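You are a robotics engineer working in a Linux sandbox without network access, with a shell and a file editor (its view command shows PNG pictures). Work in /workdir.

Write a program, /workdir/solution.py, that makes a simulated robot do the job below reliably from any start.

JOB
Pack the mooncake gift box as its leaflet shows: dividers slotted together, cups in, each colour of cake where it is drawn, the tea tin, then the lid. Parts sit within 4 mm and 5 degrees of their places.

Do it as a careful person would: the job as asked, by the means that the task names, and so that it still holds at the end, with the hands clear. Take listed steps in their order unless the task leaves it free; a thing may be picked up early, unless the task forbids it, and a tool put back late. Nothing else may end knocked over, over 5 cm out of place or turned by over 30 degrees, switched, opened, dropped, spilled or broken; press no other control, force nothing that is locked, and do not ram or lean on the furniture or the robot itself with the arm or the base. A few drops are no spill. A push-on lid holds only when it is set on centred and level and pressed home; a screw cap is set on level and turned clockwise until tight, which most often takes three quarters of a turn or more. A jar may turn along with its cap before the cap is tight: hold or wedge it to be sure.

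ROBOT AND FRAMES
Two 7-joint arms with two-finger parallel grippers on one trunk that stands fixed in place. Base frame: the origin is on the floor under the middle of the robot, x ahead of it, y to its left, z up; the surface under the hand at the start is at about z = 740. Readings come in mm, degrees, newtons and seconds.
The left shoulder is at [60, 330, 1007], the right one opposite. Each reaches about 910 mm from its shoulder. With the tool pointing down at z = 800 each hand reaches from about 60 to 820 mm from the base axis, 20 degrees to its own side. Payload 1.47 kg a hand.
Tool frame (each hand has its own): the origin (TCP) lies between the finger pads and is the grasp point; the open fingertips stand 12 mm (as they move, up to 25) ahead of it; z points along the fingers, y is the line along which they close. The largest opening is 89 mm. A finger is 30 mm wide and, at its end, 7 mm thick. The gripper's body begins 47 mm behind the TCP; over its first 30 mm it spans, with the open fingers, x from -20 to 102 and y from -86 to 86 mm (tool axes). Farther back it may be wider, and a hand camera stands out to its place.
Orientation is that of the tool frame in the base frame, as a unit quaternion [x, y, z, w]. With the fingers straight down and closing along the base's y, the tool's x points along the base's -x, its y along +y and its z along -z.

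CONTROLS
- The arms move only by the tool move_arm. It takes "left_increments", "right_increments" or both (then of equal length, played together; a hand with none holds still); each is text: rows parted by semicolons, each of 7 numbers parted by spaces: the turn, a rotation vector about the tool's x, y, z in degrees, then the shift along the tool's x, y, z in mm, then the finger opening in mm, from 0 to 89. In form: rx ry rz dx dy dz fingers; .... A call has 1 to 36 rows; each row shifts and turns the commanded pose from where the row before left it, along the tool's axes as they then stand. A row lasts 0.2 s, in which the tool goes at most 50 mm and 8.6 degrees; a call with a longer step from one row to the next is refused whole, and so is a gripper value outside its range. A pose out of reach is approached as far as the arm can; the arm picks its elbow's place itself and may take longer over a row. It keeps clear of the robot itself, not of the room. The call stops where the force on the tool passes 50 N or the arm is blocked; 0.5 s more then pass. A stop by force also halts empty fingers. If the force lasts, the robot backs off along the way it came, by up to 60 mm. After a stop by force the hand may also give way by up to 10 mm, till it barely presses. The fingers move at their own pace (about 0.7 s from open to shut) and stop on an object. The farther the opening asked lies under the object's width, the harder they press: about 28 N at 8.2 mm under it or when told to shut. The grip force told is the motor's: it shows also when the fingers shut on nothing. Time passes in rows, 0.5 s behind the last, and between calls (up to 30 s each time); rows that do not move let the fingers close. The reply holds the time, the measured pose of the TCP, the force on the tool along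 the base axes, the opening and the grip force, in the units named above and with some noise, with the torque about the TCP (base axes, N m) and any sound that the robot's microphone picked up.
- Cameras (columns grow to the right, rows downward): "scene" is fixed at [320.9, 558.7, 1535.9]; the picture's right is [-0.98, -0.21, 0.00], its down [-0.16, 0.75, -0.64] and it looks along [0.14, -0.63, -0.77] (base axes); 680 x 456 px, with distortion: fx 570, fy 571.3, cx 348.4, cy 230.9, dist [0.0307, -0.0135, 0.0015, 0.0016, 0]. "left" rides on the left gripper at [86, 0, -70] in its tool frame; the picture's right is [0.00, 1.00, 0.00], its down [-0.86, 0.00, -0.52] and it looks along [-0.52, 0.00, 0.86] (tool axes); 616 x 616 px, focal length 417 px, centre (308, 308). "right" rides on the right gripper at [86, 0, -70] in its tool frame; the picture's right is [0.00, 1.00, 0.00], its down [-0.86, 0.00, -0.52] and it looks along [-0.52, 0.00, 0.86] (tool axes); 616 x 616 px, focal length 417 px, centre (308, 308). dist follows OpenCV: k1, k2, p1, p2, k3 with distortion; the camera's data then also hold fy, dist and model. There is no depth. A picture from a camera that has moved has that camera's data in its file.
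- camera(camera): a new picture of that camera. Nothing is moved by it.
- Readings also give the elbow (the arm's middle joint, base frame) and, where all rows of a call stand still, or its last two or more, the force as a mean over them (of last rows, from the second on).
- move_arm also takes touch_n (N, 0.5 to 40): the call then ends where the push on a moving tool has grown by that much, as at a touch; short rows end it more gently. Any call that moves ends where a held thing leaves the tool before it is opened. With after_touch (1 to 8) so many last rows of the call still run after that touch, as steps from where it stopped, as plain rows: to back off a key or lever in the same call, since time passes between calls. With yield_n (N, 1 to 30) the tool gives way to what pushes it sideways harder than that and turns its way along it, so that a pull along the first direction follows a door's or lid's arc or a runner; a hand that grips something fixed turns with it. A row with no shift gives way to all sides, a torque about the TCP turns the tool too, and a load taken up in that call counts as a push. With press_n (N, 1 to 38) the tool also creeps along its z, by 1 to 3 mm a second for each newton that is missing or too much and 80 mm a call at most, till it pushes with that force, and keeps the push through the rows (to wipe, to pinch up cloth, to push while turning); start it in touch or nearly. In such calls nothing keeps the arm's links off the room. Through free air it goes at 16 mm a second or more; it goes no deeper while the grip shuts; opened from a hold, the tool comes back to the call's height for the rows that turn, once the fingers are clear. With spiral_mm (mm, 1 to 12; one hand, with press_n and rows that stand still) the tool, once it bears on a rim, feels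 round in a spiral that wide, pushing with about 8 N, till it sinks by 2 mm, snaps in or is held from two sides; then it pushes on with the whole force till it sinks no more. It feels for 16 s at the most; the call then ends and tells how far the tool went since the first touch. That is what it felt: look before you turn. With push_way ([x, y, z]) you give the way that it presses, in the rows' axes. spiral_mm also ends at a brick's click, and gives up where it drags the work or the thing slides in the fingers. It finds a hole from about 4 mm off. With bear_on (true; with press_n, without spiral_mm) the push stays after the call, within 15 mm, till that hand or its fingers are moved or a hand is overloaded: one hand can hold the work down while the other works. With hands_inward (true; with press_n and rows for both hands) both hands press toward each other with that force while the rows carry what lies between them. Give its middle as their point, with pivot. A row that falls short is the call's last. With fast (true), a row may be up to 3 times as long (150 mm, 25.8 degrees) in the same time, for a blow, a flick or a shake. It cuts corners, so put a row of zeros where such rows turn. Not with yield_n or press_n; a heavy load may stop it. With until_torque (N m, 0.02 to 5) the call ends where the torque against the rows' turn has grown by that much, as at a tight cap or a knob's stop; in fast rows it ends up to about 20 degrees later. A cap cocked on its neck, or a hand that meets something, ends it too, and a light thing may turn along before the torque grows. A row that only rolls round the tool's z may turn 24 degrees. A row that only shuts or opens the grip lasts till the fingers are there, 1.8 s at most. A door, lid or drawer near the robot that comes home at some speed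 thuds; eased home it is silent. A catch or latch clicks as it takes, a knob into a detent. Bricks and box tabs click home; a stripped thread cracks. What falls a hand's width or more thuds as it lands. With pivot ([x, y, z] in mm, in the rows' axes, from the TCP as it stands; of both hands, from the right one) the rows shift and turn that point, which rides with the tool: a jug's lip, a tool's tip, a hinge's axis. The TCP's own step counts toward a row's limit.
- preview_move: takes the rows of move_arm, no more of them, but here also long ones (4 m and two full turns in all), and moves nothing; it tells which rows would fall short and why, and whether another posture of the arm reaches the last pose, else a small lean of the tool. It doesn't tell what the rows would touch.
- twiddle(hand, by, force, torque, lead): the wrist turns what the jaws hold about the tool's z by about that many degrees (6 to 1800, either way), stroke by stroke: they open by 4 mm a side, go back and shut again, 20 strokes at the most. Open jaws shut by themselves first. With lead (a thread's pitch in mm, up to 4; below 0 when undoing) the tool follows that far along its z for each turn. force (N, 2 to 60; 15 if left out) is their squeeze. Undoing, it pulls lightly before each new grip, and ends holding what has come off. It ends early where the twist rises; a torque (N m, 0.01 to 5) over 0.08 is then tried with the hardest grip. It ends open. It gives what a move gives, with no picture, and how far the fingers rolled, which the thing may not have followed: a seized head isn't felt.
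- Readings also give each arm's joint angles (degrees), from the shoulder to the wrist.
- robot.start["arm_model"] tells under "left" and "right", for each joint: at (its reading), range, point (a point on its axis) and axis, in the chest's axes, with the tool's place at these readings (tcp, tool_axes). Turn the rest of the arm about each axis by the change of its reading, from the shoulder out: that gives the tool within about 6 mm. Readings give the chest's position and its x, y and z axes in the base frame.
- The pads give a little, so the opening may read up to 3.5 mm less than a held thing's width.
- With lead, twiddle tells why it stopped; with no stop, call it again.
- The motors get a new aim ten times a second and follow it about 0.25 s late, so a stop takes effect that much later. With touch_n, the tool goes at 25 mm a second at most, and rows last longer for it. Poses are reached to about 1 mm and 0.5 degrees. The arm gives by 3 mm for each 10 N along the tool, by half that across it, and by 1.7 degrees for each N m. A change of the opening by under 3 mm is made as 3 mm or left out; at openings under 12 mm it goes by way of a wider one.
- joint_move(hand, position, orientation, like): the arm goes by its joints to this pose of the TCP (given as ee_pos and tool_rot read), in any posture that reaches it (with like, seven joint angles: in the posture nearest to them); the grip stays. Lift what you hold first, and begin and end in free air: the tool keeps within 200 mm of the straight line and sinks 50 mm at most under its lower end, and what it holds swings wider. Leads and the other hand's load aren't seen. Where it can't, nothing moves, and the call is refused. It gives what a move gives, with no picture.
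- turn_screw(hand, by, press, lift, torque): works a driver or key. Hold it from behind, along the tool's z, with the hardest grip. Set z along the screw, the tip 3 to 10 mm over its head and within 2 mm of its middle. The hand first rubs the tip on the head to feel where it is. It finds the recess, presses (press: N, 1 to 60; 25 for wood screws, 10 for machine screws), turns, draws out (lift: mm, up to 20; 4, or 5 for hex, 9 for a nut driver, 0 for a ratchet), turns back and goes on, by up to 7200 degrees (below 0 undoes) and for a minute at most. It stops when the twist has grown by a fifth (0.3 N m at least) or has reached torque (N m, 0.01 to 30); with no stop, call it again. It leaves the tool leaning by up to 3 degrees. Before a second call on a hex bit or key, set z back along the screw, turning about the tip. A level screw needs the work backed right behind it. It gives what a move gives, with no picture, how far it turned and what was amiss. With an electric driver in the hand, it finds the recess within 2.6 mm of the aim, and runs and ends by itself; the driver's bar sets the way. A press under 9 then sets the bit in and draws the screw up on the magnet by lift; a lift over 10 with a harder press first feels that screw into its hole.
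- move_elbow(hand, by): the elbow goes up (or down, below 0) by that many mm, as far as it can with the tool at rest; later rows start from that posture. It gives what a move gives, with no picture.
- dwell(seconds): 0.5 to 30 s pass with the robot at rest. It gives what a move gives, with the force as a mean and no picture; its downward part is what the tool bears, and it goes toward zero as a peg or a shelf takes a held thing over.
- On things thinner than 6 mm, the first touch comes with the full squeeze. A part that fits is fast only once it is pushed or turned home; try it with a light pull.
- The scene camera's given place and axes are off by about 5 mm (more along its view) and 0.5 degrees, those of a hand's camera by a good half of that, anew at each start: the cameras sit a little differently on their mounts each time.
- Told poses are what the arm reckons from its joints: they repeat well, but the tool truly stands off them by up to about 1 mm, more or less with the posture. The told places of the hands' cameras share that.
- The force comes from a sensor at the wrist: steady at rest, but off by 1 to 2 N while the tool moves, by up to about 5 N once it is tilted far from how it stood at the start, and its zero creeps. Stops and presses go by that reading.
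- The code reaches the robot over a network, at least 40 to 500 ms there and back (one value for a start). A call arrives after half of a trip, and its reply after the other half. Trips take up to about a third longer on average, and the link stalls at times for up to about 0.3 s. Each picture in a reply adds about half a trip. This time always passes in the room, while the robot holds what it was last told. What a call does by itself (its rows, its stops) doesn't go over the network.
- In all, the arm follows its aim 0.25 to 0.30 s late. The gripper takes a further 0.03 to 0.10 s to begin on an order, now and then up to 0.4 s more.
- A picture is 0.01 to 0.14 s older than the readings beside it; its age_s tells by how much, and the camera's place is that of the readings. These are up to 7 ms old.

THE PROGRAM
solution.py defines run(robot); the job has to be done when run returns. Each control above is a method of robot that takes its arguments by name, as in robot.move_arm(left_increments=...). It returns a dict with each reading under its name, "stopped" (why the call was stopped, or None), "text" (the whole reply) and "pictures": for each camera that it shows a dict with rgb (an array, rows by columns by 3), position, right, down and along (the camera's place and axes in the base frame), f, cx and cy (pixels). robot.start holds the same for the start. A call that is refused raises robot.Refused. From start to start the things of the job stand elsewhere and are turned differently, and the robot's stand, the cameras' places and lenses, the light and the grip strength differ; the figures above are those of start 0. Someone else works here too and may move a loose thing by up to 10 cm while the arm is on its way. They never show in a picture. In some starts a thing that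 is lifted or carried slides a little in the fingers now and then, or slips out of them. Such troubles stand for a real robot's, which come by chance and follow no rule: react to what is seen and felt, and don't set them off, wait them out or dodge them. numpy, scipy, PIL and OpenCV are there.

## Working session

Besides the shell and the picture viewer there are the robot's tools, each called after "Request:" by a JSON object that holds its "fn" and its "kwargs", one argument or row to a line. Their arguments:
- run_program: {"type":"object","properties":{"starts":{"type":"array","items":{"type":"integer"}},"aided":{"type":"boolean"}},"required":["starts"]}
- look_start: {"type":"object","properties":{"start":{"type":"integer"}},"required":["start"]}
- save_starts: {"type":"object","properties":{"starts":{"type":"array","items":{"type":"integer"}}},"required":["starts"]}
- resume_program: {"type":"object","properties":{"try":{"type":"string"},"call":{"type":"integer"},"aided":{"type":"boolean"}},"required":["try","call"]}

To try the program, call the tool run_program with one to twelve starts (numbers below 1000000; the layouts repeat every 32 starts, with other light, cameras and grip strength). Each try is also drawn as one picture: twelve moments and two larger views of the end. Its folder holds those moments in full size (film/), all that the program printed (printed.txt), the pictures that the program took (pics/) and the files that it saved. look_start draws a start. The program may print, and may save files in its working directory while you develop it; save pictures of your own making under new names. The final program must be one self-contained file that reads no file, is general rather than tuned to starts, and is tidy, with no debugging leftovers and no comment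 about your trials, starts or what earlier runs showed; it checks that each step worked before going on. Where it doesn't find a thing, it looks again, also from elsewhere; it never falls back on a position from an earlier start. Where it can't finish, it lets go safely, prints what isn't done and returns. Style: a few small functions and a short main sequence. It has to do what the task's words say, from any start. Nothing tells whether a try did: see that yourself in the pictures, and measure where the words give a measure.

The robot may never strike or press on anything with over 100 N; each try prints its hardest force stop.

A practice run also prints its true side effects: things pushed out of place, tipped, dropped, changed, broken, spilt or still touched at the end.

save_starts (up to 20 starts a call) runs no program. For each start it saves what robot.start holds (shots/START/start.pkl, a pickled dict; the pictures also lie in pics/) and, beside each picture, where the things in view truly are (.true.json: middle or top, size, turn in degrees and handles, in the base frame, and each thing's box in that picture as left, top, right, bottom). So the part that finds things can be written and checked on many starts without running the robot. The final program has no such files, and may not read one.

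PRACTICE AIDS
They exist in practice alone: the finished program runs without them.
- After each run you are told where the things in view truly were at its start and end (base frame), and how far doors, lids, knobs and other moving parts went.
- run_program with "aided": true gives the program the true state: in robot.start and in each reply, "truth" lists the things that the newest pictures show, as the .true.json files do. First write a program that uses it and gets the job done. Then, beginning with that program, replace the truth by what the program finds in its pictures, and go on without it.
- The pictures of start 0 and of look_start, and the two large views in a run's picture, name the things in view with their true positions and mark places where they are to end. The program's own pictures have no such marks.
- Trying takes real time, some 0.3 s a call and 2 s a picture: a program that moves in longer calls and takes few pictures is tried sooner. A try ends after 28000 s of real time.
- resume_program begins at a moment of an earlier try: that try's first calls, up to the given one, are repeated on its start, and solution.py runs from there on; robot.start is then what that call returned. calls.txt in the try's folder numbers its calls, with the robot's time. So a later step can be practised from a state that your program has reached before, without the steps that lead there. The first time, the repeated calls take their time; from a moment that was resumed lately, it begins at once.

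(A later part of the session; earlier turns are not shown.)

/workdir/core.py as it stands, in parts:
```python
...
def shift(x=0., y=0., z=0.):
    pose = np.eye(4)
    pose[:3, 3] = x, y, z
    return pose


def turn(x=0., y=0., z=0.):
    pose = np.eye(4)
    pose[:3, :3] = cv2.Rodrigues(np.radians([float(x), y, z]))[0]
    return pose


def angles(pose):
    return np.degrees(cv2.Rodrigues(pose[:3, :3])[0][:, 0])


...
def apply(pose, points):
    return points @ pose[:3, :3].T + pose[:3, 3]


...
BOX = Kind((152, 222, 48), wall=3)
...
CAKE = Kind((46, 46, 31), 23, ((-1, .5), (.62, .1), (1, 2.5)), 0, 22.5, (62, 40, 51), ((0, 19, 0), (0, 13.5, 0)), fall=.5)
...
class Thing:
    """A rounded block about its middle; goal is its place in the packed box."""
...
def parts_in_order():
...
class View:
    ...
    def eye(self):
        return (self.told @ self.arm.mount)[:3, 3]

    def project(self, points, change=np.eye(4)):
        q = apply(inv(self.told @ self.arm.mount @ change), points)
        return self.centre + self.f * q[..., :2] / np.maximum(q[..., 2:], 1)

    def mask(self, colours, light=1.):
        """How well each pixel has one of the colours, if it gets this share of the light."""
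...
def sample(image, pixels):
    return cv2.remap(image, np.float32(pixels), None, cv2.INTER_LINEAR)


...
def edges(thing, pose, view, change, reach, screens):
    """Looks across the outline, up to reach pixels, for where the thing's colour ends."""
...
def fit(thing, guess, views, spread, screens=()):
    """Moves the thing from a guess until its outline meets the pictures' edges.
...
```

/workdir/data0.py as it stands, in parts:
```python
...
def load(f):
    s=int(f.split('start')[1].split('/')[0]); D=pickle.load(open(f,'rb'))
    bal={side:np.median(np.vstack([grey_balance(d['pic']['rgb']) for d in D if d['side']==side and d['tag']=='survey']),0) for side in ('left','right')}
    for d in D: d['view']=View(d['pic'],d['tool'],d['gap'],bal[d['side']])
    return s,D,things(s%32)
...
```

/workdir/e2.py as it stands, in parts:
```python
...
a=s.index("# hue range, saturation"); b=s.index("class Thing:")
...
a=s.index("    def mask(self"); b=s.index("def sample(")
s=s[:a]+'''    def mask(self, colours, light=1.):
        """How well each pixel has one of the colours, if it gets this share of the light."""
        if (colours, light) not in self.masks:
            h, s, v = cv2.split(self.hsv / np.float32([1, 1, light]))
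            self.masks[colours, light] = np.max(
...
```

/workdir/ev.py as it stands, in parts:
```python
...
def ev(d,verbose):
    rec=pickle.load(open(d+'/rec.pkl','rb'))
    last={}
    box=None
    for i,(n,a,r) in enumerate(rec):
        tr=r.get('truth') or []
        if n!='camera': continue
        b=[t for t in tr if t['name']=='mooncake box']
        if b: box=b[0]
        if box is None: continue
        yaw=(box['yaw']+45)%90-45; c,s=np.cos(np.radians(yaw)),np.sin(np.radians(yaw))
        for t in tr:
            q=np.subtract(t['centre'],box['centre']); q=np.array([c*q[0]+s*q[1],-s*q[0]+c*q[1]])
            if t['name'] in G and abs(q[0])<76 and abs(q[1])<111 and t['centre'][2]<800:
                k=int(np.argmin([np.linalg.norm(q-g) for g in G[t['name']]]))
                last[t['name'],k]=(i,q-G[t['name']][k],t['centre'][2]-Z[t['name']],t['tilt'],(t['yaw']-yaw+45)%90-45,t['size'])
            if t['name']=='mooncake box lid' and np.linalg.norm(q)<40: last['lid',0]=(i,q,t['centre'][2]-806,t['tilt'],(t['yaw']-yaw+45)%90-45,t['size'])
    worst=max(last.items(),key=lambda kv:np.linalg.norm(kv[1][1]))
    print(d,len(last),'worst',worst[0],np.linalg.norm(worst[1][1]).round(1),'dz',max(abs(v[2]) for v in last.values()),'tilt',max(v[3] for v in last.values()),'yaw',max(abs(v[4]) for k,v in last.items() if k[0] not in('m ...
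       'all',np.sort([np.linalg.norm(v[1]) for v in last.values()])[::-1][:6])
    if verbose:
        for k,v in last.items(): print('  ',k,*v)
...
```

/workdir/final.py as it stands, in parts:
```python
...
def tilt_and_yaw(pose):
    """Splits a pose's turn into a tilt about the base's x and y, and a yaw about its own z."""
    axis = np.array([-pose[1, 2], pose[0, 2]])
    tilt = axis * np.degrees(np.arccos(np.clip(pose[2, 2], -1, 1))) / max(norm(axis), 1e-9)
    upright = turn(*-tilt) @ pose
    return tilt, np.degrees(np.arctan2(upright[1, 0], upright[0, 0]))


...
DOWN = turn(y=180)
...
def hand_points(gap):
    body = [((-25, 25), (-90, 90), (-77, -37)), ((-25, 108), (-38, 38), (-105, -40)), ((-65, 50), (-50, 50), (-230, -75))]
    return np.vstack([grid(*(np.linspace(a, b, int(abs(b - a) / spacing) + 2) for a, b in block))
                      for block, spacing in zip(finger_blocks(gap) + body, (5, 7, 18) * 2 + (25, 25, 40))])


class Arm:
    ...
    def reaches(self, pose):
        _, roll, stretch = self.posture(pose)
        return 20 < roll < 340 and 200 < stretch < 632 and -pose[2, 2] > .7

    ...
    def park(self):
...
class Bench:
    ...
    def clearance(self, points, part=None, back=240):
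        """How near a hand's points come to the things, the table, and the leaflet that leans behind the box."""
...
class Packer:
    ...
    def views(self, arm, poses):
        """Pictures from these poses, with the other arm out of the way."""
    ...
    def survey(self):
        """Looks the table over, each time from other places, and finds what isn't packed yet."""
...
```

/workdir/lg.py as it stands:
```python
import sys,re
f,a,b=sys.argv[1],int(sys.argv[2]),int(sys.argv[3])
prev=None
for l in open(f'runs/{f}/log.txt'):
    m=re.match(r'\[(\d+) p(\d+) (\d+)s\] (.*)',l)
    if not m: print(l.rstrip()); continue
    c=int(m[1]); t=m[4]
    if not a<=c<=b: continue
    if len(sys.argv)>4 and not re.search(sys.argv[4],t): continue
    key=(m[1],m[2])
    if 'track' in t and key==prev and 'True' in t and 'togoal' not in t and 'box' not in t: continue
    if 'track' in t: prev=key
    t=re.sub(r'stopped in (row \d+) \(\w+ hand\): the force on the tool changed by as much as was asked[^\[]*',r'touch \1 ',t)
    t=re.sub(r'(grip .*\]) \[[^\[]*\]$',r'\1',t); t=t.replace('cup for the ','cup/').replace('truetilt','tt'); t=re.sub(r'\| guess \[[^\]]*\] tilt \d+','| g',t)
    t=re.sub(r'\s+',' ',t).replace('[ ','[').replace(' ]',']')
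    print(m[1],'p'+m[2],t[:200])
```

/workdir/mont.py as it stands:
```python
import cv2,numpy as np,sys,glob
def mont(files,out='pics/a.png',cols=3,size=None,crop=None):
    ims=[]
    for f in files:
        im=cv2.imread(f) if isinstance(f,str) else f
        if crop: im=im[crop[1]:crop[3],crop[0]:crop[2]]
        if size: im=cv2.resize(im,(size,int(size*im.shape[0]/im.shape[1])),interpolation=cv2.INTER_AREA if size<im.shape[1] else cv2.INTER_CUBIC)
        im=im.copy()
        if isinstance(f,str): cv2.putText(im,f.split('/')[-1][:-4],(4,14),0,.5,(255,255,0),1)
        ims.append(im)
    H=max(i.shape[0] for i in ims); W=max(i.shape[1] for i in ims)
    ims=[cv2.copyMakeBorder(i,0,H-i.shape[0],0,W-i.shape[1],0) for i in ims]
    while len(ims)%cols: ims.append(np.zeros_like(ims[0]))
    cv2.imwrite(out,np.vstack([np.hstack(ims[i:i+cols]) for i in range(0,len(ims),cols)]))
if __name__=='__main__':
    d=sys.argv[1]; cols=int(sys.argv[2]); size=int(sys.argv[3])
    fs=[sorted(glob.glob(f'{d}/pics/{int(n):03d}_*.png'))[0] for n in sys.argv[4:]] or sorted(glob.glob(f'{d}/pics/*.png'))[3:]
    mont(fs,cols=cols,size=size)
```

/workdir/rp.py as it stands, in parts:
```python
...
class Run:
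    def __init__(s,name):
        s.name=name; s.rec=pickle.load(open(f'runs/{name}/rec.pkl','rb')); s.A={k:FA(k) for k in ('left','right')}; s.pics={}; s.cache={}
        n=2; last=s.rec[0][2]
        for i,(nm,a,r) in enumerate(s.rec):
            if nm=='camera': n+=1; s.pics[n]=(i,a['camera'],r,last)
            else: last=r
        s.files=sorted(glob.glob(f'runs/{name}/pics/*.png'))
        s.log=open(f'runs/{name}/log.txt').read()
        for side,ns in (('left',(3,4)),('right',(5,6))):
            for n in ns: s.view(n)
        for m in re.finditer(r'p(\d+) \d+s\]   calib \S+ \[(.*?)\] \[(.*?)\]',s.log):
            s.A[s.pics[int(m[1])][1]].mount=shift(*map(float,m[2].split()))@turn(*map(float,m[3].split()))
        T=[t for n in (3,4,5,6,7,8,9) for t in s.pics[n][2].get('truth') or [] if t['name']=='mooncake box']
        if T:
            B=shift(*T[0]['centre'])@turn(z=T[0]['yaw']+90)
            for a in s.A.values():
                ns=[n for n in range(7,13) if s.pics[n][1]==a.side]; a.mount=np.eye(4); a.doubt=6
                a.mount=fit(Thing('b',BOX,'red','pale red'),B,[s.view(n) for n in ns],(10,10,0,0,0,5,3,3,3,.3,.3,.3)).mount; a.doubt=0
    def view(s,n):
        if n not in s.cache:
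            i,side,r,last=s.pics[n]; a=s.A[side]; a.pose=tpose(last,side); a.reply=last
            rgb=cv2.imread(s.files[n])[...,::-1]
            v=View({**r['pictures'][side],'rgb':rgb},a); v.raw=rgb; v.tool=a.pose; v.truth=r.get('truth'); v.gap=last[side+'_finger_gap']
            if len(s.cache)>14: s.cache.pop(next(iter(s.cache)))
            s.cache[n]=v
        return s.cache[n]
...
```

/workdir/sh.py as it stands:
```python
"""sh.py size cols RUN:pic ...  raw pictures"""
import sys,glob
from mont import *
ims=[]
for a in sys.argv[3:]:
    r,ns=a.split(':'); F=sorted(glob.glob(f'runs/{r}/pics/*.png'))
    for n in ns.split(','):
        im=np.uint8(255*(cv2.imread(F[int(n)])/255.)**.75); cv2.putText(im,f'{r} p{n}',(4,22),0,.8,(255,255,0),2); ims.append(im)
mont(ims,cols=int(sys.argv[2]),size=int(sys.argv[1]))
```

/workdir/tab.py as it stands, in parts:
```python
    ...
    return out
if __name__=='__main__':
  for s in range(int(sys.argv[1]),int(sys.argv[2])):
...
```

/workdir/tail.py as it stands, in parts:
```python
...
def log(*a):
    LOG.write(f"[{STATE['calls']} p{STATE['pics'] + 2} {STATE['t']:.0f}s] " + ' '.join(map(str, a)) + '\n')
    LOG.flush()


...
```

```bash
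cd /workdir && cat > ba.py <<'E'
"""True camera model from truth poses: bundle adjustment."""
from rp import *
from scipy.optimize import least_squares
import os
def collect(name):
    fn=f'runs/{name}/ba.pkl'
    if os.path.exists(fn): return pickle.load(open(fn,'rb'))
    R=Run(name); obs=[]
    cakes=[Thing(c,CAKE,c) for c in ('yellow','pink','green','purple')]; box=Thing('b',BOX,'red','pale red'); lid=parts_in_order()[-1]
    for n in R.pics:
        v=R.view(n); B=[t for t in v.truth or [] if t['name']=='mooncake box']
        for t in v.truth or []:
            if t['tilt']>1: continue
            if t['name']=='mooncake' and (t['centre'][2]<770 or t['centre'][2]>810):
                P=shift(*t['centre']); 
                if t['centre'][2]<770: P[2,3]=767.5
                if norm(v.eye()-P[:3,3])>260: continue
                px=v.project(P[:3,3][None,None]+[0,0,12]); th=max(cakes,key=lambda c:sample(v.mask(c.colours),px).sum())
                if sample(v.mask(th.colours),px).sum()<.5: continue
            elif t['name']=='mooncake box' and n%4==0: P=shift(*t['centre'])@turn(z=t['yaw']+90); th=box
            elif t['name']=='mooncake box lid': P=shift(*t['centre'])@shift(z=-12.5)@turn(z=t['yaw']+90); th=lid
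            else: continue
            f=fit(th,P,[v],(5,5,5,0,0,1 if not th.small else 0))
            if f.score<.7 or f.weakest<.5: continue
            for sh in th.shapes:
                e=edges(sh,f.pose,v,np.eye(4),3,()); k=e.trust>.2
                obs.append(dict(n=n,side=v.arm.side,told=v.told,P=P,key=(t['name'],*t['centre']),pts=e.points[k],px=e.pixels[k],nr=e.normals[k],w=e.trust[k],name=sh.name,held=t['centre'][2]>810))
    out=obs,{s:a.mount for s,a in R.A.items()}
    pickle.dump(out,open(fn,'wb')); return out
def solve(obs,free):
    keys=sorted({o['key'] for o in obs})
    def res(x):
        M=shift(*x[:3])@turn(*x[3:6]); r=[]
        for o in obs:
            d=x[10+4*keys.index(o['key']):][:4]
            q=apply(inv(o['told']@M)@shift(*d[:3])@o['P']@turn(z=d[3]),o['pts']*([1+x[9]/23]*2+[1] if o['key'][0]=='mooncake' else 1)); u=q[:,:2]/q[:,2:]
            px=308+417*(1+x[6]/100)*u*(1+x[7]/100*(u*u).sum(1,keepdims=True))
            r.append((((px-o['px'])*o['nr']).sum(1)+x[8])*o['w']/2)
        return np.concatenate(r+[x[10:]/np.tile([.4,.4,.3,.3],len(keys)),x[6:10]/free])
    s=least_squares(res,np.zeros(10+4*len(keys)),loss='soft_l1',max_nfev=8)
    return s.x[:10],s.cost
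if __name__=='__main__':
  np.set_printoptions(precision=2)
  for name in sys.argv[1:]:
    obs,mounts=collect(name)
    for side in ('left','right'):
        o=[o for o in obs if o['side']==side]
        print(name,side,len(o),'used',mounts[side][:3,3],angles(mounts[side]))
        for free in ([1e-3,1e-3,.5,1e-3],[1e-3,1e-3,.5,1],[5,5,.5,1]):
            x,c=solve(o,np.array(free)); print('    ',x[:3],x[3:6],'f%,k1,bias,r',x[6:],round(c),flush=True)
E
(python3 ba.py 019_start4 019_start9 > o1.txt 2>&1 &) ; timeout 560 python3 ba.py 019_start1 019_start10 > o2.txt 2>&1; sleep 10; cat o1.txt o2.txt
```

```text
Traceback (most recent call last):
  File "/workdir/ba.py", line 45, in <module>
    obs,mounts=collect(name)
               ~~~~~~~^^^^^^
  File "/workdir/ba.py", line 13, in collect
    if t['tilt']>1: continue
       ~^^^^^^^^
KeyError: 'tilt'
Traceback (most recent call last):
  File "/workdir/ba.py", line 45, in <module>
    obs,mounts=collect(name)
               ~~~~~~~^^^^^^
  File "/workdir/ba.py", line 13, in collect
    if t['tilt']>1: continue
       ~^^^^^^^^
KeyError: 'tilt'
```

```bash
cd /workdir && sed -i "s/if t\['tilt'\]>1/if t.get('tilt',9)>1/" ba.py; export OMP_NUM_THREADS=1 OPENBLAS_NUM_THREADS=1
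(python3 ba.py 019_start4 019_start9 > o1.txt 2>&1 &) ; timeout 560 python3 ba.py 019_start1 019_start10 > o2.txt 2>&1; sleep 10; cat o1.txt o2.txt
```

```text
019_start4 left 131 used [ 2.43 -2.35  0.07] [ 0.12  0.11 -0.01]
     [ 2.68 -3.43 -0.51] [-0.03  0.04 -0.23] f%,k1,bias,r [ 0.    0.    0.06 -0.  ] 454
     [ 2.68 -3.47 -0.45] [-0.03  0.04 -0.23] f%,k1,bias,r [ 0.    0.    0.08 -0.25] 452
     [ 2.68 -3.49 -0.63] [-0.03  0.04 -0.22] f%,k1,bias,r [ 0.05  0.11  0.07 -0.23] 451
019_start4 right 163 used [ 0.46 -1.58 -2.6 ] [ 0.12  0.06 -0.  ]
     [ 0.96 -2.44 -5.  ] [ 0.26 -0.1   0.07] f%,k1,bias,r [ 0.03  0.   -0.8   0.  ] 646
     [ 0.95 -2.51 -4.75] [ 0.24 -0.1   0.08] f%,k1,bias,r [-0.02  0.   -0.42 -0.22] 515
     [ 1.36 -2.9  -6.62] [ 0.07 -0.23  0.1 ] f%,k1,bias,r [ 0.2  -0.11  0.11 -0.19] 343
019_start9 left 101 used [ 0.43  0.07 -1.56] [0.01 0.05 0.01]
     [-0.76 -1.49 -2.74] [-0.17  0.18  0.13] f%,k1,bias,r [ 0.  0. -0. -0.] 117
     [-0.77 -1.51 -2.71] [-0.17  0.18  0.13] f%,k1,bias,r [ 0.    0.    0.   -0.21] 117
     [-0.68 -1.54 -3.38] [-0.15  0.17  0.13] f%,k1,bias,r [ 0.15  0.39  0.02 -0.23] 111
019_start9 right 116 used [2.32 2.48 4.19] [-0.14  0.09  0.04]
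     [0.33 1.77 5.06] [-0.14  0.39  0.13] f%,k1,bias,r [ 0.   -0.    0.33 -0.  ] 465
     [0.29 1.76 4.98] [-0.16  0.4   0.14] f%,k1,bias,r [ 0.01 -0.    0.73 -0.46] 428
     [0.55 1.79 4.24] [-0.18  0.43  0.15] f%,k1,bias,r [ 0.11  0.64  0.17 -0.21] 199
019_start1 left 101 used [0.05 1.62 3.43] [-0.12 -0.03  0.01]
     [-0.41 -0.28  3.87] [-0.39  0.03  0.16] f%,k1,bias,r [ 0.    0.    0.08 -0.  ] 333
     [-0.41 -0.28  3.87] [-0.39  0.03  0.16] f%,k1,bias,r [0.   0.   0.08 0.  ] 333
     [-0.16 -0.3   2.63] [-0.37 -0.02  0.15] f%,k1,bias,r [ 0.31  0.62  0.1  -0.  ] 315
019_start1 right 145 used [-1.27 -0.4  -1.63] [ 0.01 -0.04 -0.01]
     [-2.88 -3.22 -3.07] [-0.45  0.21  0.  ] f%,k1,bias,r [ 0.    0.   -0.09 -0.  ] 308
     [-2.85 -3.4  -2.98] [-0.48  0.2   0.  ] f%,k1,bias,r [ 0.    0.    0.25 -0.35] 282
     [-2.95 -3.36 -3.64] [-0.43  0.22  0.01] f%,k1,bias,r [ 0.13  0.64  0.14 -0.27] 270
019_start10 left 134 used [2.3  0.77 1.53] [-0.05  0.1   0.02]
     [ 1.7  -0.49  1.42] [-0.31  0.24 -0.04] f%,k1,bias,r [ 0.    0.    0.04 -0.  ] 183
     [ 1.7  -0.49  1.48] [-0.3   0.24 -0.04] f%,k1,bias,r [ 0.    0.    0.05 -0.6 ] 178
     [ 1.71 -0.46  1.3 ] [-0.28  0.23 -0.03] f%,k1,bias,r [-0.03  0.3   0.06 -0.56] 175
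019_start10 right 103 used [ 0.16 -1.73  1.53] [ 0.08 -0.   -0.01]
     [-1.01 -3.35  1.78] [-0.15  0.15  0.12] f%,k1,bias,r [ 0.    0.    0.07 -0.  ] 159
     [-1.01 -3.49  1.83] [-0.16  0.14  0.12] f%,k1,bias,r [-0.    0.    0.26 -0.41] 144
     [-0.66 -3.18  1.78] [-0.06  0.1   0.1 ] f%,k1,bias,r [-0.43  0.91  0.3  -0.4 ] 133
```

```bash
cd /workdir && cat > cal0.py <<'E'

def real_run(robot):
    p = Packer(robot)
    p.survey()
    b = p.bench
    for arm in p.arms:
        for thing in (b.box, b.lid):
            for a in (90, 0, -90):
                near = b.box.pose @ turn(z=180 + a * arm.sign) @ DOWN
                for name, off in (('far', shift(25, -45, -210)), ('mid', shift(-25, 0, -110)), ('near', shift(-40, 0, -65))):
                    if (thing is b.box and name == 'far') or (thing is b.lid and name == 'mid'):
                        continue
                    over = shift(*thing.pose[:3, 3]) @ turn(z=tilt_and_yaw(near @ DOWN)[1])
                    for away, lean in sorted(product(range(-180, 180, 20), (0, 15, -15, 30, -30)), key=lambda c: abs(c[0]) + 3 * abs(c[1])):
                        pose = over @ turn(z=away) @ turn(y=lean) @ DOWN @ off
                        if arm.reaches(pose) and b.clearance(apply(pose, hand_points(89))) > 9:
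                            try:
                                p.views(arm, [pose])
                                log('CALVIEW', arm.side, thing.name, name, a, away, lean)
                            except Trouble:
                                pass
                            break
    for arm in p.arms:
        arm.park()
E
cat final.py tail.py cal0.py > solution.py
```

```text
(no output)
```

Request:
{"fn": "run_program", "kwargs": {
  "starts": [4,1,12,14,15,16],
  "aided": true
}}

```text
start 4: the program ran to its end; ended at 157 s after 69 calls; force stops 0; side effects: none; picture: runs/020_start4/film.png
truly, at the start (base frame, mm): long divider middle [582.0, 258.0, 770.0], turned -86.0 degrees; short divider middle [492.0, 252.0, 770.0], turned -86.0 degrees; short divider middle [537.0, 255.0, 770.0], turned -86.0 degrees; cake cup middle [716.0, 64.0, 761.0], turned 110.0 degrees; mooncake middle [580.0, -353.0, 767.0], turned 108.0 degrees; cake cup middle [766.0, -24.0, 761.0], turned 97.0 degrees; mooncake middle [465.0, -37.0, 762.0], turned -10.0 degrees; cake cup middle [762.0, -104.0, 761.0], turned -65.0 degrees; mooncake middle [556.0, -183.0, 767.0], turned 169.0 degrees; cake cup middle [756.0, -207.0, 761.0], turned -86.0 degrees; mooncake middle [759.0, -331.0, 767.0], turned -92.0 degrees; cake cup middle [836.0, -296.0, 761.0], turned 133.0 degrees; mooncake middle [679.0, -323.0, 767.0], turned 143.0 degrees; tea tin middle [479.0, -326.0, 767.0], turned 180.0 degrees; mooncake box lid middle [708.0, 251.0, 774.0], turned -86.0 degrees; mooncake box middle [592.0, 8.0, 776.0], turned -86.0 degrees
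truly, at the end (base frame, mm): long divider middle [582.0, 258.0, 770.0], turned -86.0 degrees; short divider middle [492.0, 252.0, 770.0], turned -86.0 degrees; short divider middle [537.0, 255.0, 770.0], turned -86.0 degrees; cake cup middle [716.0, 64.0, 761.0], turned 110.0 degrees; mooncake middle [580.0, -353.0, 767.0], turned 108.0 degrees; cake cup middle [766.0, -24.0, 761.0], turned 97.0 degrees; mooncake middle [465.0, -37.0, 762.0], turned -10.0 degrees; cake cup middle [762.0, -104.0, 761.0], turned -65.0 degrees; mooncake middle [556.0, -183.0, 767.0], turned 169.0 degrees; cake cup middle [756.0, -207.0, 761.0], turned -86.0 degrees; mooncake middle [759.0, -331.0, 767.0], turned -92.0 degrees; cake cup middle [836.0, -296.0, 761.0], turned 133.0 degrees; mooncake middle [679.0, -323.0, 767.0], turned 143.0 degrees; tea tin middle [479.0, -326.0, 767.0], turned 180.0 degrees; mooncake box lid middle [708.0, 251.0, 774.0], turned -86.0 degrees

start 1: the program ran to its end; ended at 169 s after 69 calls; force stops 0; side effects: none; picture: runs/020_start1/film.png
truly, at the start (base frame, mm): long divider middle [550.0, 258.0, 770.0], turned -90.0 degrees; short divider middle [460.0, 259.0, 770.0], turned -90.0 degrees; short divider middle [505.0, 258.0, 770.0], turned -90.0 degrees; cake cup middle [693.0, 52.0, 761.0], turned -90.0 degrees; mooncake middle [570.0, -349.0, 767.0], turned 83.0 degrees; cake cup middle [725.0, -93.0, 761.0], turned 170.0 degrees; mooncake middle [571.0, -193.0, 767.0], turned 162.0 degrees; cake cup middle [763.0, -374.0, 758.0], turned 80.0 degrees; mooncake middle [765.0, -282.0, 767.0], turned 82.0 degrees; cake cup middle [652.0, -215.0, 761.0], turned 127.0 degrees; mooncake middle [467.0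, -316.0, 767.0], turned -34.0 degrees; cake cup middle [656.0, -330.0, 761.0], turned -99.0 degrees; mooncake middle [431.0, -33.0, 767.0], turned -178.0 degrees; tea tin middle [481.0, -236.0, 772.0], turned -90.0 degrees; mooncake box lid middle [675.0, 242.0, 774.0], turned -90.0 degrees; mooncake box middle [543.0, 8.0, 776.0], turned -90.0 degrees
truly, at the end (base frame, mm): long divider middle [550.0, 258.0, 770.0], turned -90.0 degrees; short divider middle [460.0, 259.0, 770.0], turned -90.0 degrees; short divider middle [505.0, 258.0, 770.0], turned -90.0 degrees; cake cup middle [693.0, 52.0, 761.0], turned -90.0 degrees; mooncake middle [570.0, -349.0, 767.0], turned 83.0 degrees; cake cup middle [725.0, -93.0, 761.0], turned 170.0 degrees; mooncake middle [571.0, -193.0, 767.0], turned 162.0 degrees; cake cup middle [763.0, -374.0, 758.0], turned 80.0 degrees; mooncake middle [765.0, -282.0, 767.0], turned 82.0 degrees; cake cup middle [652.0, -215.0, 761.0], turned 127.0 degrees; mooncake middle [467.0, -316.0, 767.0], turned -34.0 degrees; cake cup middle [656.0, -330.0, 761.0], turned -99.0 degrees; mooncake middle [431.0, -33.0, 767.0], turned -178.0 degrees; tea tin middle [481.0, -236.0, 772.0], turned -90.0 degrees; mooncake box lid middle [675.0, 242.0, 774.0], turned -90.0 degrees

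start 12: the program ran to its end; ended at 173 s after 76 calls; force stops 0; side effects: none; picture: runs/020_start12/film.png
truly, at the start (base frame, mm): long divider middle [535.0, 194.0, 770.0], turned -87.0 degrees; short divider middle [445.0, 190.0, 770.0], turned -87.0 degrees; short divider middle [490.0, 192.0, 770.0], turned -87.0 degrees; cake cup middle [681.0, 18.0, 761.0], turned 57.0 degrees; mooncake middle [616.0, -407.0, 767.0], turned 129.0 degrees; cake cup middle [694.0, -93.0, 761.0], turned -87.0 degrees; mooncake middle [508.0, -217.0, 767.0], turned 11.0 degrees; cake cup middle [699.0, -183.0, 761.0], turned -87.0 degrees; mooncake middle [579.0, -299.0, 767.0], turned -47.0 degrees; cake cup middle [671.0, -266.0, 761.0], turned -2.0 degrees; mooncake middle [454.0, -418.0, 767.0], turned 65.0 degrees; cake cup middle [778.0, -361.0, 761.0], turned 55.0 degrees; mooncake middle [575.0, -219.0, 767.0], turned -7.0 degrees; tea tin middle [494.0, -303.0, 772.0], turned -87.0 degrees; mooncake box lid middle [661.0, 185.0, 774.0], turned -87.0 degrees; mooncake box middle [542.0, -56.0, 776.0], turned -87.0 degrees
truly, at the end (base frame, mm): long divider middle [535.0, 194.0, 770.0], turned -87.0 degrees; short divider middle [445.0, 190.0, 770.0], turned -87.0 degrees; short divider middle [490.0, 192.0, 770.0], turned -87.0 degrees; cake cup middle [681.0, 18.0, 761.0], turned 57.0 degrees; mooncake middle [616.0, -407.0, 767.0], turned 129.0 degrees; cake cup middle [694.0, -93.0, 761.0], turned -87.0 degrees; mooncake middle [508.0, -217.0, 767.0], turned 11.0 degrees; cake cup middle [699.0, -183.0, 761.0], turned -87.0 degrees; mooncake middle [579.0, -299.0, 767.0], turned -47.0 degrees; cake cup middle [671.0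, -266.0, 761.0], turned -2.0 degrees; mooncake middle [454.0, -418.0, 767.0], turned 65.0 degrees; cake cup middle [778.0, -361.0, 761.0], turned 55.0 degrees; mooncake middle [575.0, -219.0, 767.0], turned -7.0 degrees; tea tin middle [494.0, -303.0, 772.0], turned -87.0 degrees; mooncake box lid middle [661.0, 185.0, 774.0], turned -87.0 degrees

start 14: the program ran to its end; ended at 167 s after 69 calls; force stops 0; side effects: none; picture: runs/020_start14/film.png
truly, at the start (base frame, mm): long divider middle [570.0, 250.0, 770.0], turned -96.0 degrees; short divider middle [480.0, 260.0, 770.0], turned -96.0 degrees; short divider middle [525.0, 255.0, 770.0], turned -96.0 degrees; cake cup middle [691.0, 30.0, 761.0], turned -96.0 degrees; mooncake middle [569.0, -359.0, 767.0], turned 109.0 degrees; cake cup middle [707.0, -61.0, 761.0], turned -154.0 degrees; mooncake middle [485.0, -377.0, 763.0], turned 5.0 degrees; cake cup middle [670.0, -149.0, 761.0], turned -96.0 degrees; mooncake middle [582.0, -278.0, 767.0], turned 148.0 degrees; cake cup middle [729.0, -347.0, 760.0], turned 70.0 degrees; mooncake middle [419.0, -355.0, 767.0], turned -15.0 degrees; cake cup middle [686.0, -245.0, 761.0], turned -158.0 degrees; mooncake middle [543.0, -164.0, 767.0], turned -16.0 degrees; tea tin middle [449.0, -234.0, 772.0], turned -96.0 degrees; mooncake box lid middle [692.0, 221.0, 774.0], turned -96.0 degrees; mooncake box middle [536.0, 2.0, 776.0], turned -96.0 degrees
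truly, at the end (base frame, mm): long divider middle [570.0, 250.0, 770.0], turned -96.0 degrees; short divider middle [480.0, 260.0, 770.0], turned -96.0 degrees; short divider middle [525.0, 255.0, 770.0], turned -96.0 degrees; cake cup middle [691.0, 30.0, 761.0], turned -96.0 degrees; mooncake middle [569.0, -359.0, 767.0], turned 109.0 degrees; cake cup middle [707.0, -61.0, 761.0], turned -154.0 degrees; mooncake middle [485.0, -377.0, 763.0], turned 5.0 degrees; cake cup middle [670.0, -149.0, 761.0], turned -96.0 degrees; mooncake middle [582.0, -278.0, 767.0], turned 148.0 degrees; cake cup middle [729.0, -347.0, 760.0], turned 70.0 degrees; mooncake middle [419.0, -355.0, 767.0], turned -15.0 degrees; cake cup middle [686.0, -245.0, 761.0], turned -158.0 degrees; mooncake middle [543.0, -164.0, 767.0], turned -16.0 degrees; tea tin middle [449.0, -234.0, 772.0], turned -96.0 degrees; mooncake box lid middle [692.0, 221.0, 774.0], turned -96.0 degrees

start 15: the program ran to its end; ended at 187 s after 77 calls; force stops 0; side effects: none; picture: runs/020_start15/film.png
truly, at the start (base frame, mm): long divider middle [485.0, 267.0, 770.0], turned -92.0 degrees; short divider middle [395.0, 270.0, 770.0], turned -92.0 degrees; short divider middle [440.0, 268.0, 770.0], turned -92.0 degrees; cake cup middle [623.0, 57.0, 761.0], turned -92.0 degrees; mooncake middle [458.0, -352.0, 767.0], turned -49.0 degrees; cake cup middle [620.0, -33.0, 761.0], turned -92.0 degrees; mooncake middle [335.0, -151.0, 762.0], turned 95.0 degrees; cake cup middle [617.0, -123.0, 761.0], turned -92.0 degrees; mooncake middle [500.0, -260.0, 767.0], turned -110.0 degrees; cake cup middle [614.0, -213.0, 761.0], turned -92.0 degrees; mooncake middle [367.0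, -364.0, 763.0], turned -139.0 degrees; cake cup middle [645.0, -301.0, 761.0], turned -111.0 degrees; mooncake middle [424.0, -208.0, 767.0], turned 76.0 degrees; tea tin middle [336.0, -246.0, 769.0], turned -62.0 degrees; mooncake box lid middle [610.0, 248.0, 774.0], turned -92.0 degrees; mooncake box middle [472.0, 17.0, 776.0], turned -92.0 degrees
truly, at the end (base frame, mm): long divider middle [485.0, 267.0, 770.0], turned -92.0 degrees; short divider middle [395.0, 270.0, 770.0], turned -92.0 degrees; short divider middle [440.0, 268.0, 770.0], turned -92.0 degrees; cake cup middle [623.0, 57.0, 761.0], turned -92.0 degrees; mooncake middle [458.0, -352.0, 767.0], turned -49.0 degrees; cake cup middle [620.0, -33.0, 761.0], turned -92.0 degrees; mooncake middle [335.0, -151.0, 762.0], turned 95.0 degrees; cake cup middle [617.0, -123.0, 761.0], turned -92.0 degrees; mooncake middle [500.0, -260.0, 767.0], turned -110.0 degrees; cake cup middle [614.0, -213.0, 761.0], turned -92.0 degrees; mooncake middle [367.0, -364.0, 763.0], turned -139.0 degrees; cake cup middle [645.0, -301.0, 761.0], turned -111.0 degrees; mooncake middle [424.0, -208.0, 767.0], turned 76.0 degrees; tea tin middle [336.0, -246.0, 769.0], turned -62.0 degrees; mooncake box lid middle [610.0, 248.0, 774.0], turned -92.0 degrees

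start 16: the program ran to its end; ended at 190 s after 77 calls; force stops 0; side effects: none; picture: runs/020_start16/film.png
truly, at the start (base frame, mm): long divider middle [503.0, 267.0, 770.0], turned -97.0 degrees; short divider middle [414.0, 277.0, 770.0], turned -97.0 degrees; short divider middle [459.0, 272.0, 770.0], turned -97.0 degrees; cake cup middle [651.0, 42.0, 761.0], turned 128.0 degrees; mooncake middle [501.0, -334.0, 767.0], turned 89.0 degrees; cake cup middle [614.0, -42.0, 761.0], turned -97.0 degrees; mooncake middle [351.0, 75.0, 765.0], turned 160.0 degrees; cake cup middle [615.0, -135.0, 761.0], turned -59.0 degrees; mooncake middle [467.0, -227.0, 767.0], turned -57.0 degrees; cake cup middle [549.0, -215.0, 761.0], turned -172.0 degrees; mooncake middle [360.0, -355.0, 763.0], turned -6.0 degrees; cake cup middle [635.0, -332.0, 761.0], turned 115.0 degrees; mooncake middle [476.0, -147.0, 767.0], turned -17.0 degrees; tea tin middle [382.0, -217.0, 772.0], turned -97.0 degrees; mooncake box lid middle [626.0, 238.0, 774.0], turned -97.0 degrees; mooncake box middle [470.0, 19.0, 776.0], turned -97.0 degrees
truly, at the end (base frame, mm): long divider middle [503.0, 267.0, 770.0], turned -97.0 degrees; short divider middle [414.0, 277.0, 770.0], turned -97.0 degrees; short divider middle [459.0, 272.0, 770.0], turned -97.0 degrees; cake cup middle [651.0, 42.0, 761.0], turned 128.0 degrees; mooncake middle [501.0, -334.0, 767.0], turned 89.0 degrees; cake cup middle [614.0, -42.0, 761.0], turned -97.0 degrees; mooncake middle [351.0, 75.0, 765.0], turned 160.0 degrees; cake cup middle [615.0, -135.0, 761.0], turned -59.0 degrees; mooncake middle [467.0, -227.0, 767.0], turned -57.0 degrees; cake cup middle [549.0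, -215.0, 761.0], turned -172.0 degrees; mooncake middle [360.0, -355.0, 763.0], turned -6.0 degrees; cake cup middle [635.0, -332.0, 761.0], turned 115.0 degrees; mooncake middle [476.0, -147.0, 767.0], turned -17.0 degrees; tea tin middle [382.0, -217.0, 772.0], turned -97.0 degrees; mooncake box lid middle [626.0, 238.0, 774.0], turned -97.0 degrees
```

```bash
cd /workdir && python3 lg.py 020_start4 0 999 'CALVIEW|calib' | cut -c1-110 | paste - - ; python3 sh.py 300 6 020_start4:13,14,15,16,17,18,19,20,22,24,25,26,28,30,31,32,34,36
```

```text
17 p9  calib 0.95/0.92 [0.3 -1.5 -2.8] [0.1 0.1 0.] [592. 7.6 776.] tilt 0 ERR [-0. -0.4 0.] tt 0 dyaw -0.4	24 p12  calib 0.95/0.91 [2.3 -2.2 -0.1] [0.1 0.1 -0.] [593.1 7.9 776.] tilt 0 ERR [1.1 -0.1 0.] tt 0 dyaw -0.6
26 p13 CALVIEW left box mid 90 0 0	28 p14 CALVIEW left box near 90 0 0
30 p15 CALVIEW left box mid 0 0 0	32 p16 CALVIEW left box near 0 0 0
34 p17 CALVIEW left box mid -90 0 0	36 p18 CALVIEW left box near -90 0 0
38 p19 CALVIEW left lid far 90 0 0	40 p20 CALVIEW left lid near 90 0 0
42 p21 CALVIEW left lid far 0 20 0	44 p22 CALVIEW left lid near 0 0 0
46 p23 CALVIEW left lid far -90 -60 0	48 p24 CALVIEW left lid near -90 0 0
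52 p25 CALVIEW right box mid 90 0 0	54 p26 CALVIEW right box near 90 0 0
56 p27 CALVIEW right box mid 0 0 0	58 p28 CALVIEW right box near 0 0 0
60 p29 CALVIEW right box mid -90 0 0	62 p30 CALVIEW right box near -90 0 0
64 p31 CALVIEW right lid far 90 -40 -30	66 p32 CALVIEW right lid far 0 40 30
68 p33 CALVIEW right lid far -90 -20 30	Traceback (most recent call last):
  File "/workdir/sh.py", line 8, in <module>
    im=np.uint8(255*(cv2.imread(F[int(n)])/255.)**.75); cv2.putText(im,f'{r} p{n}',(4,22),0,.8,(255,255,0),2); ims.append(im)
                                ~^^^^^^^^
IndexError: list index out of range
```

View /workdir/pics/a.png

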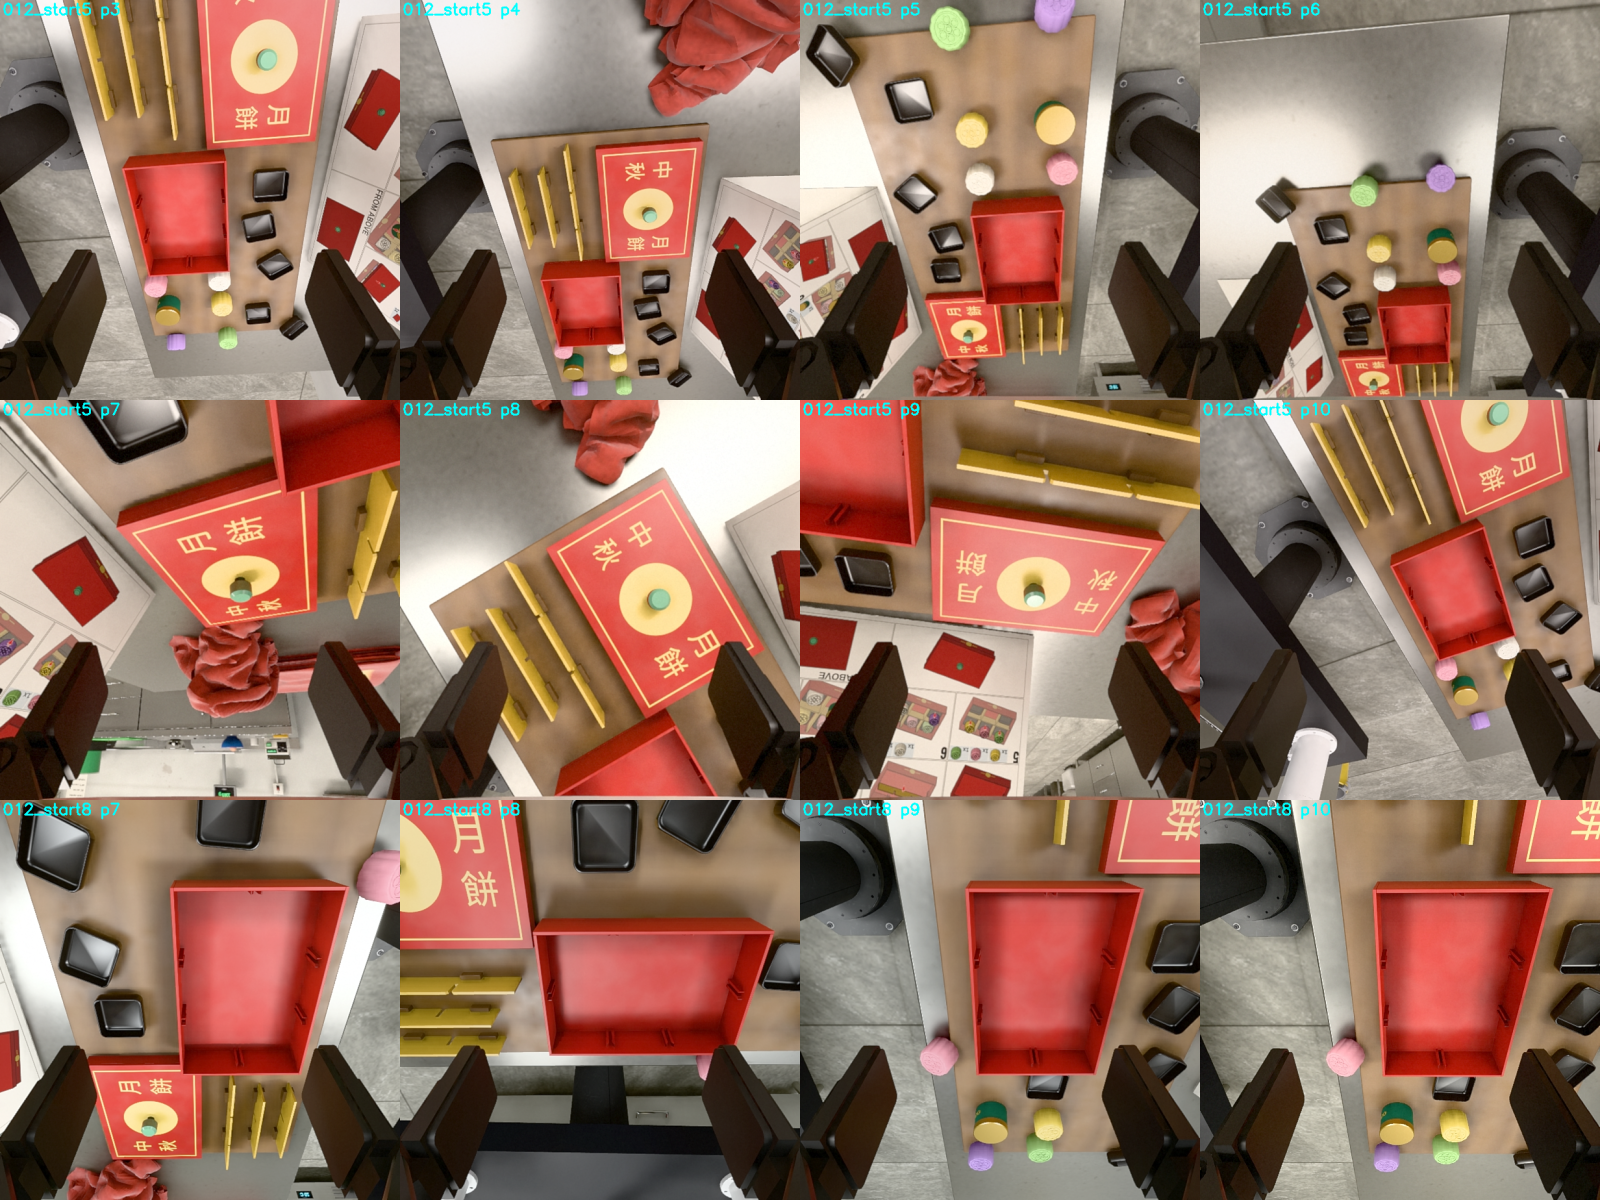

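```bash
cd /workdir && python3 sh.py 260 6 020_start4:13,14,15,16,17,18,25,26,27,28,29,30
```

```text
(no output)
```

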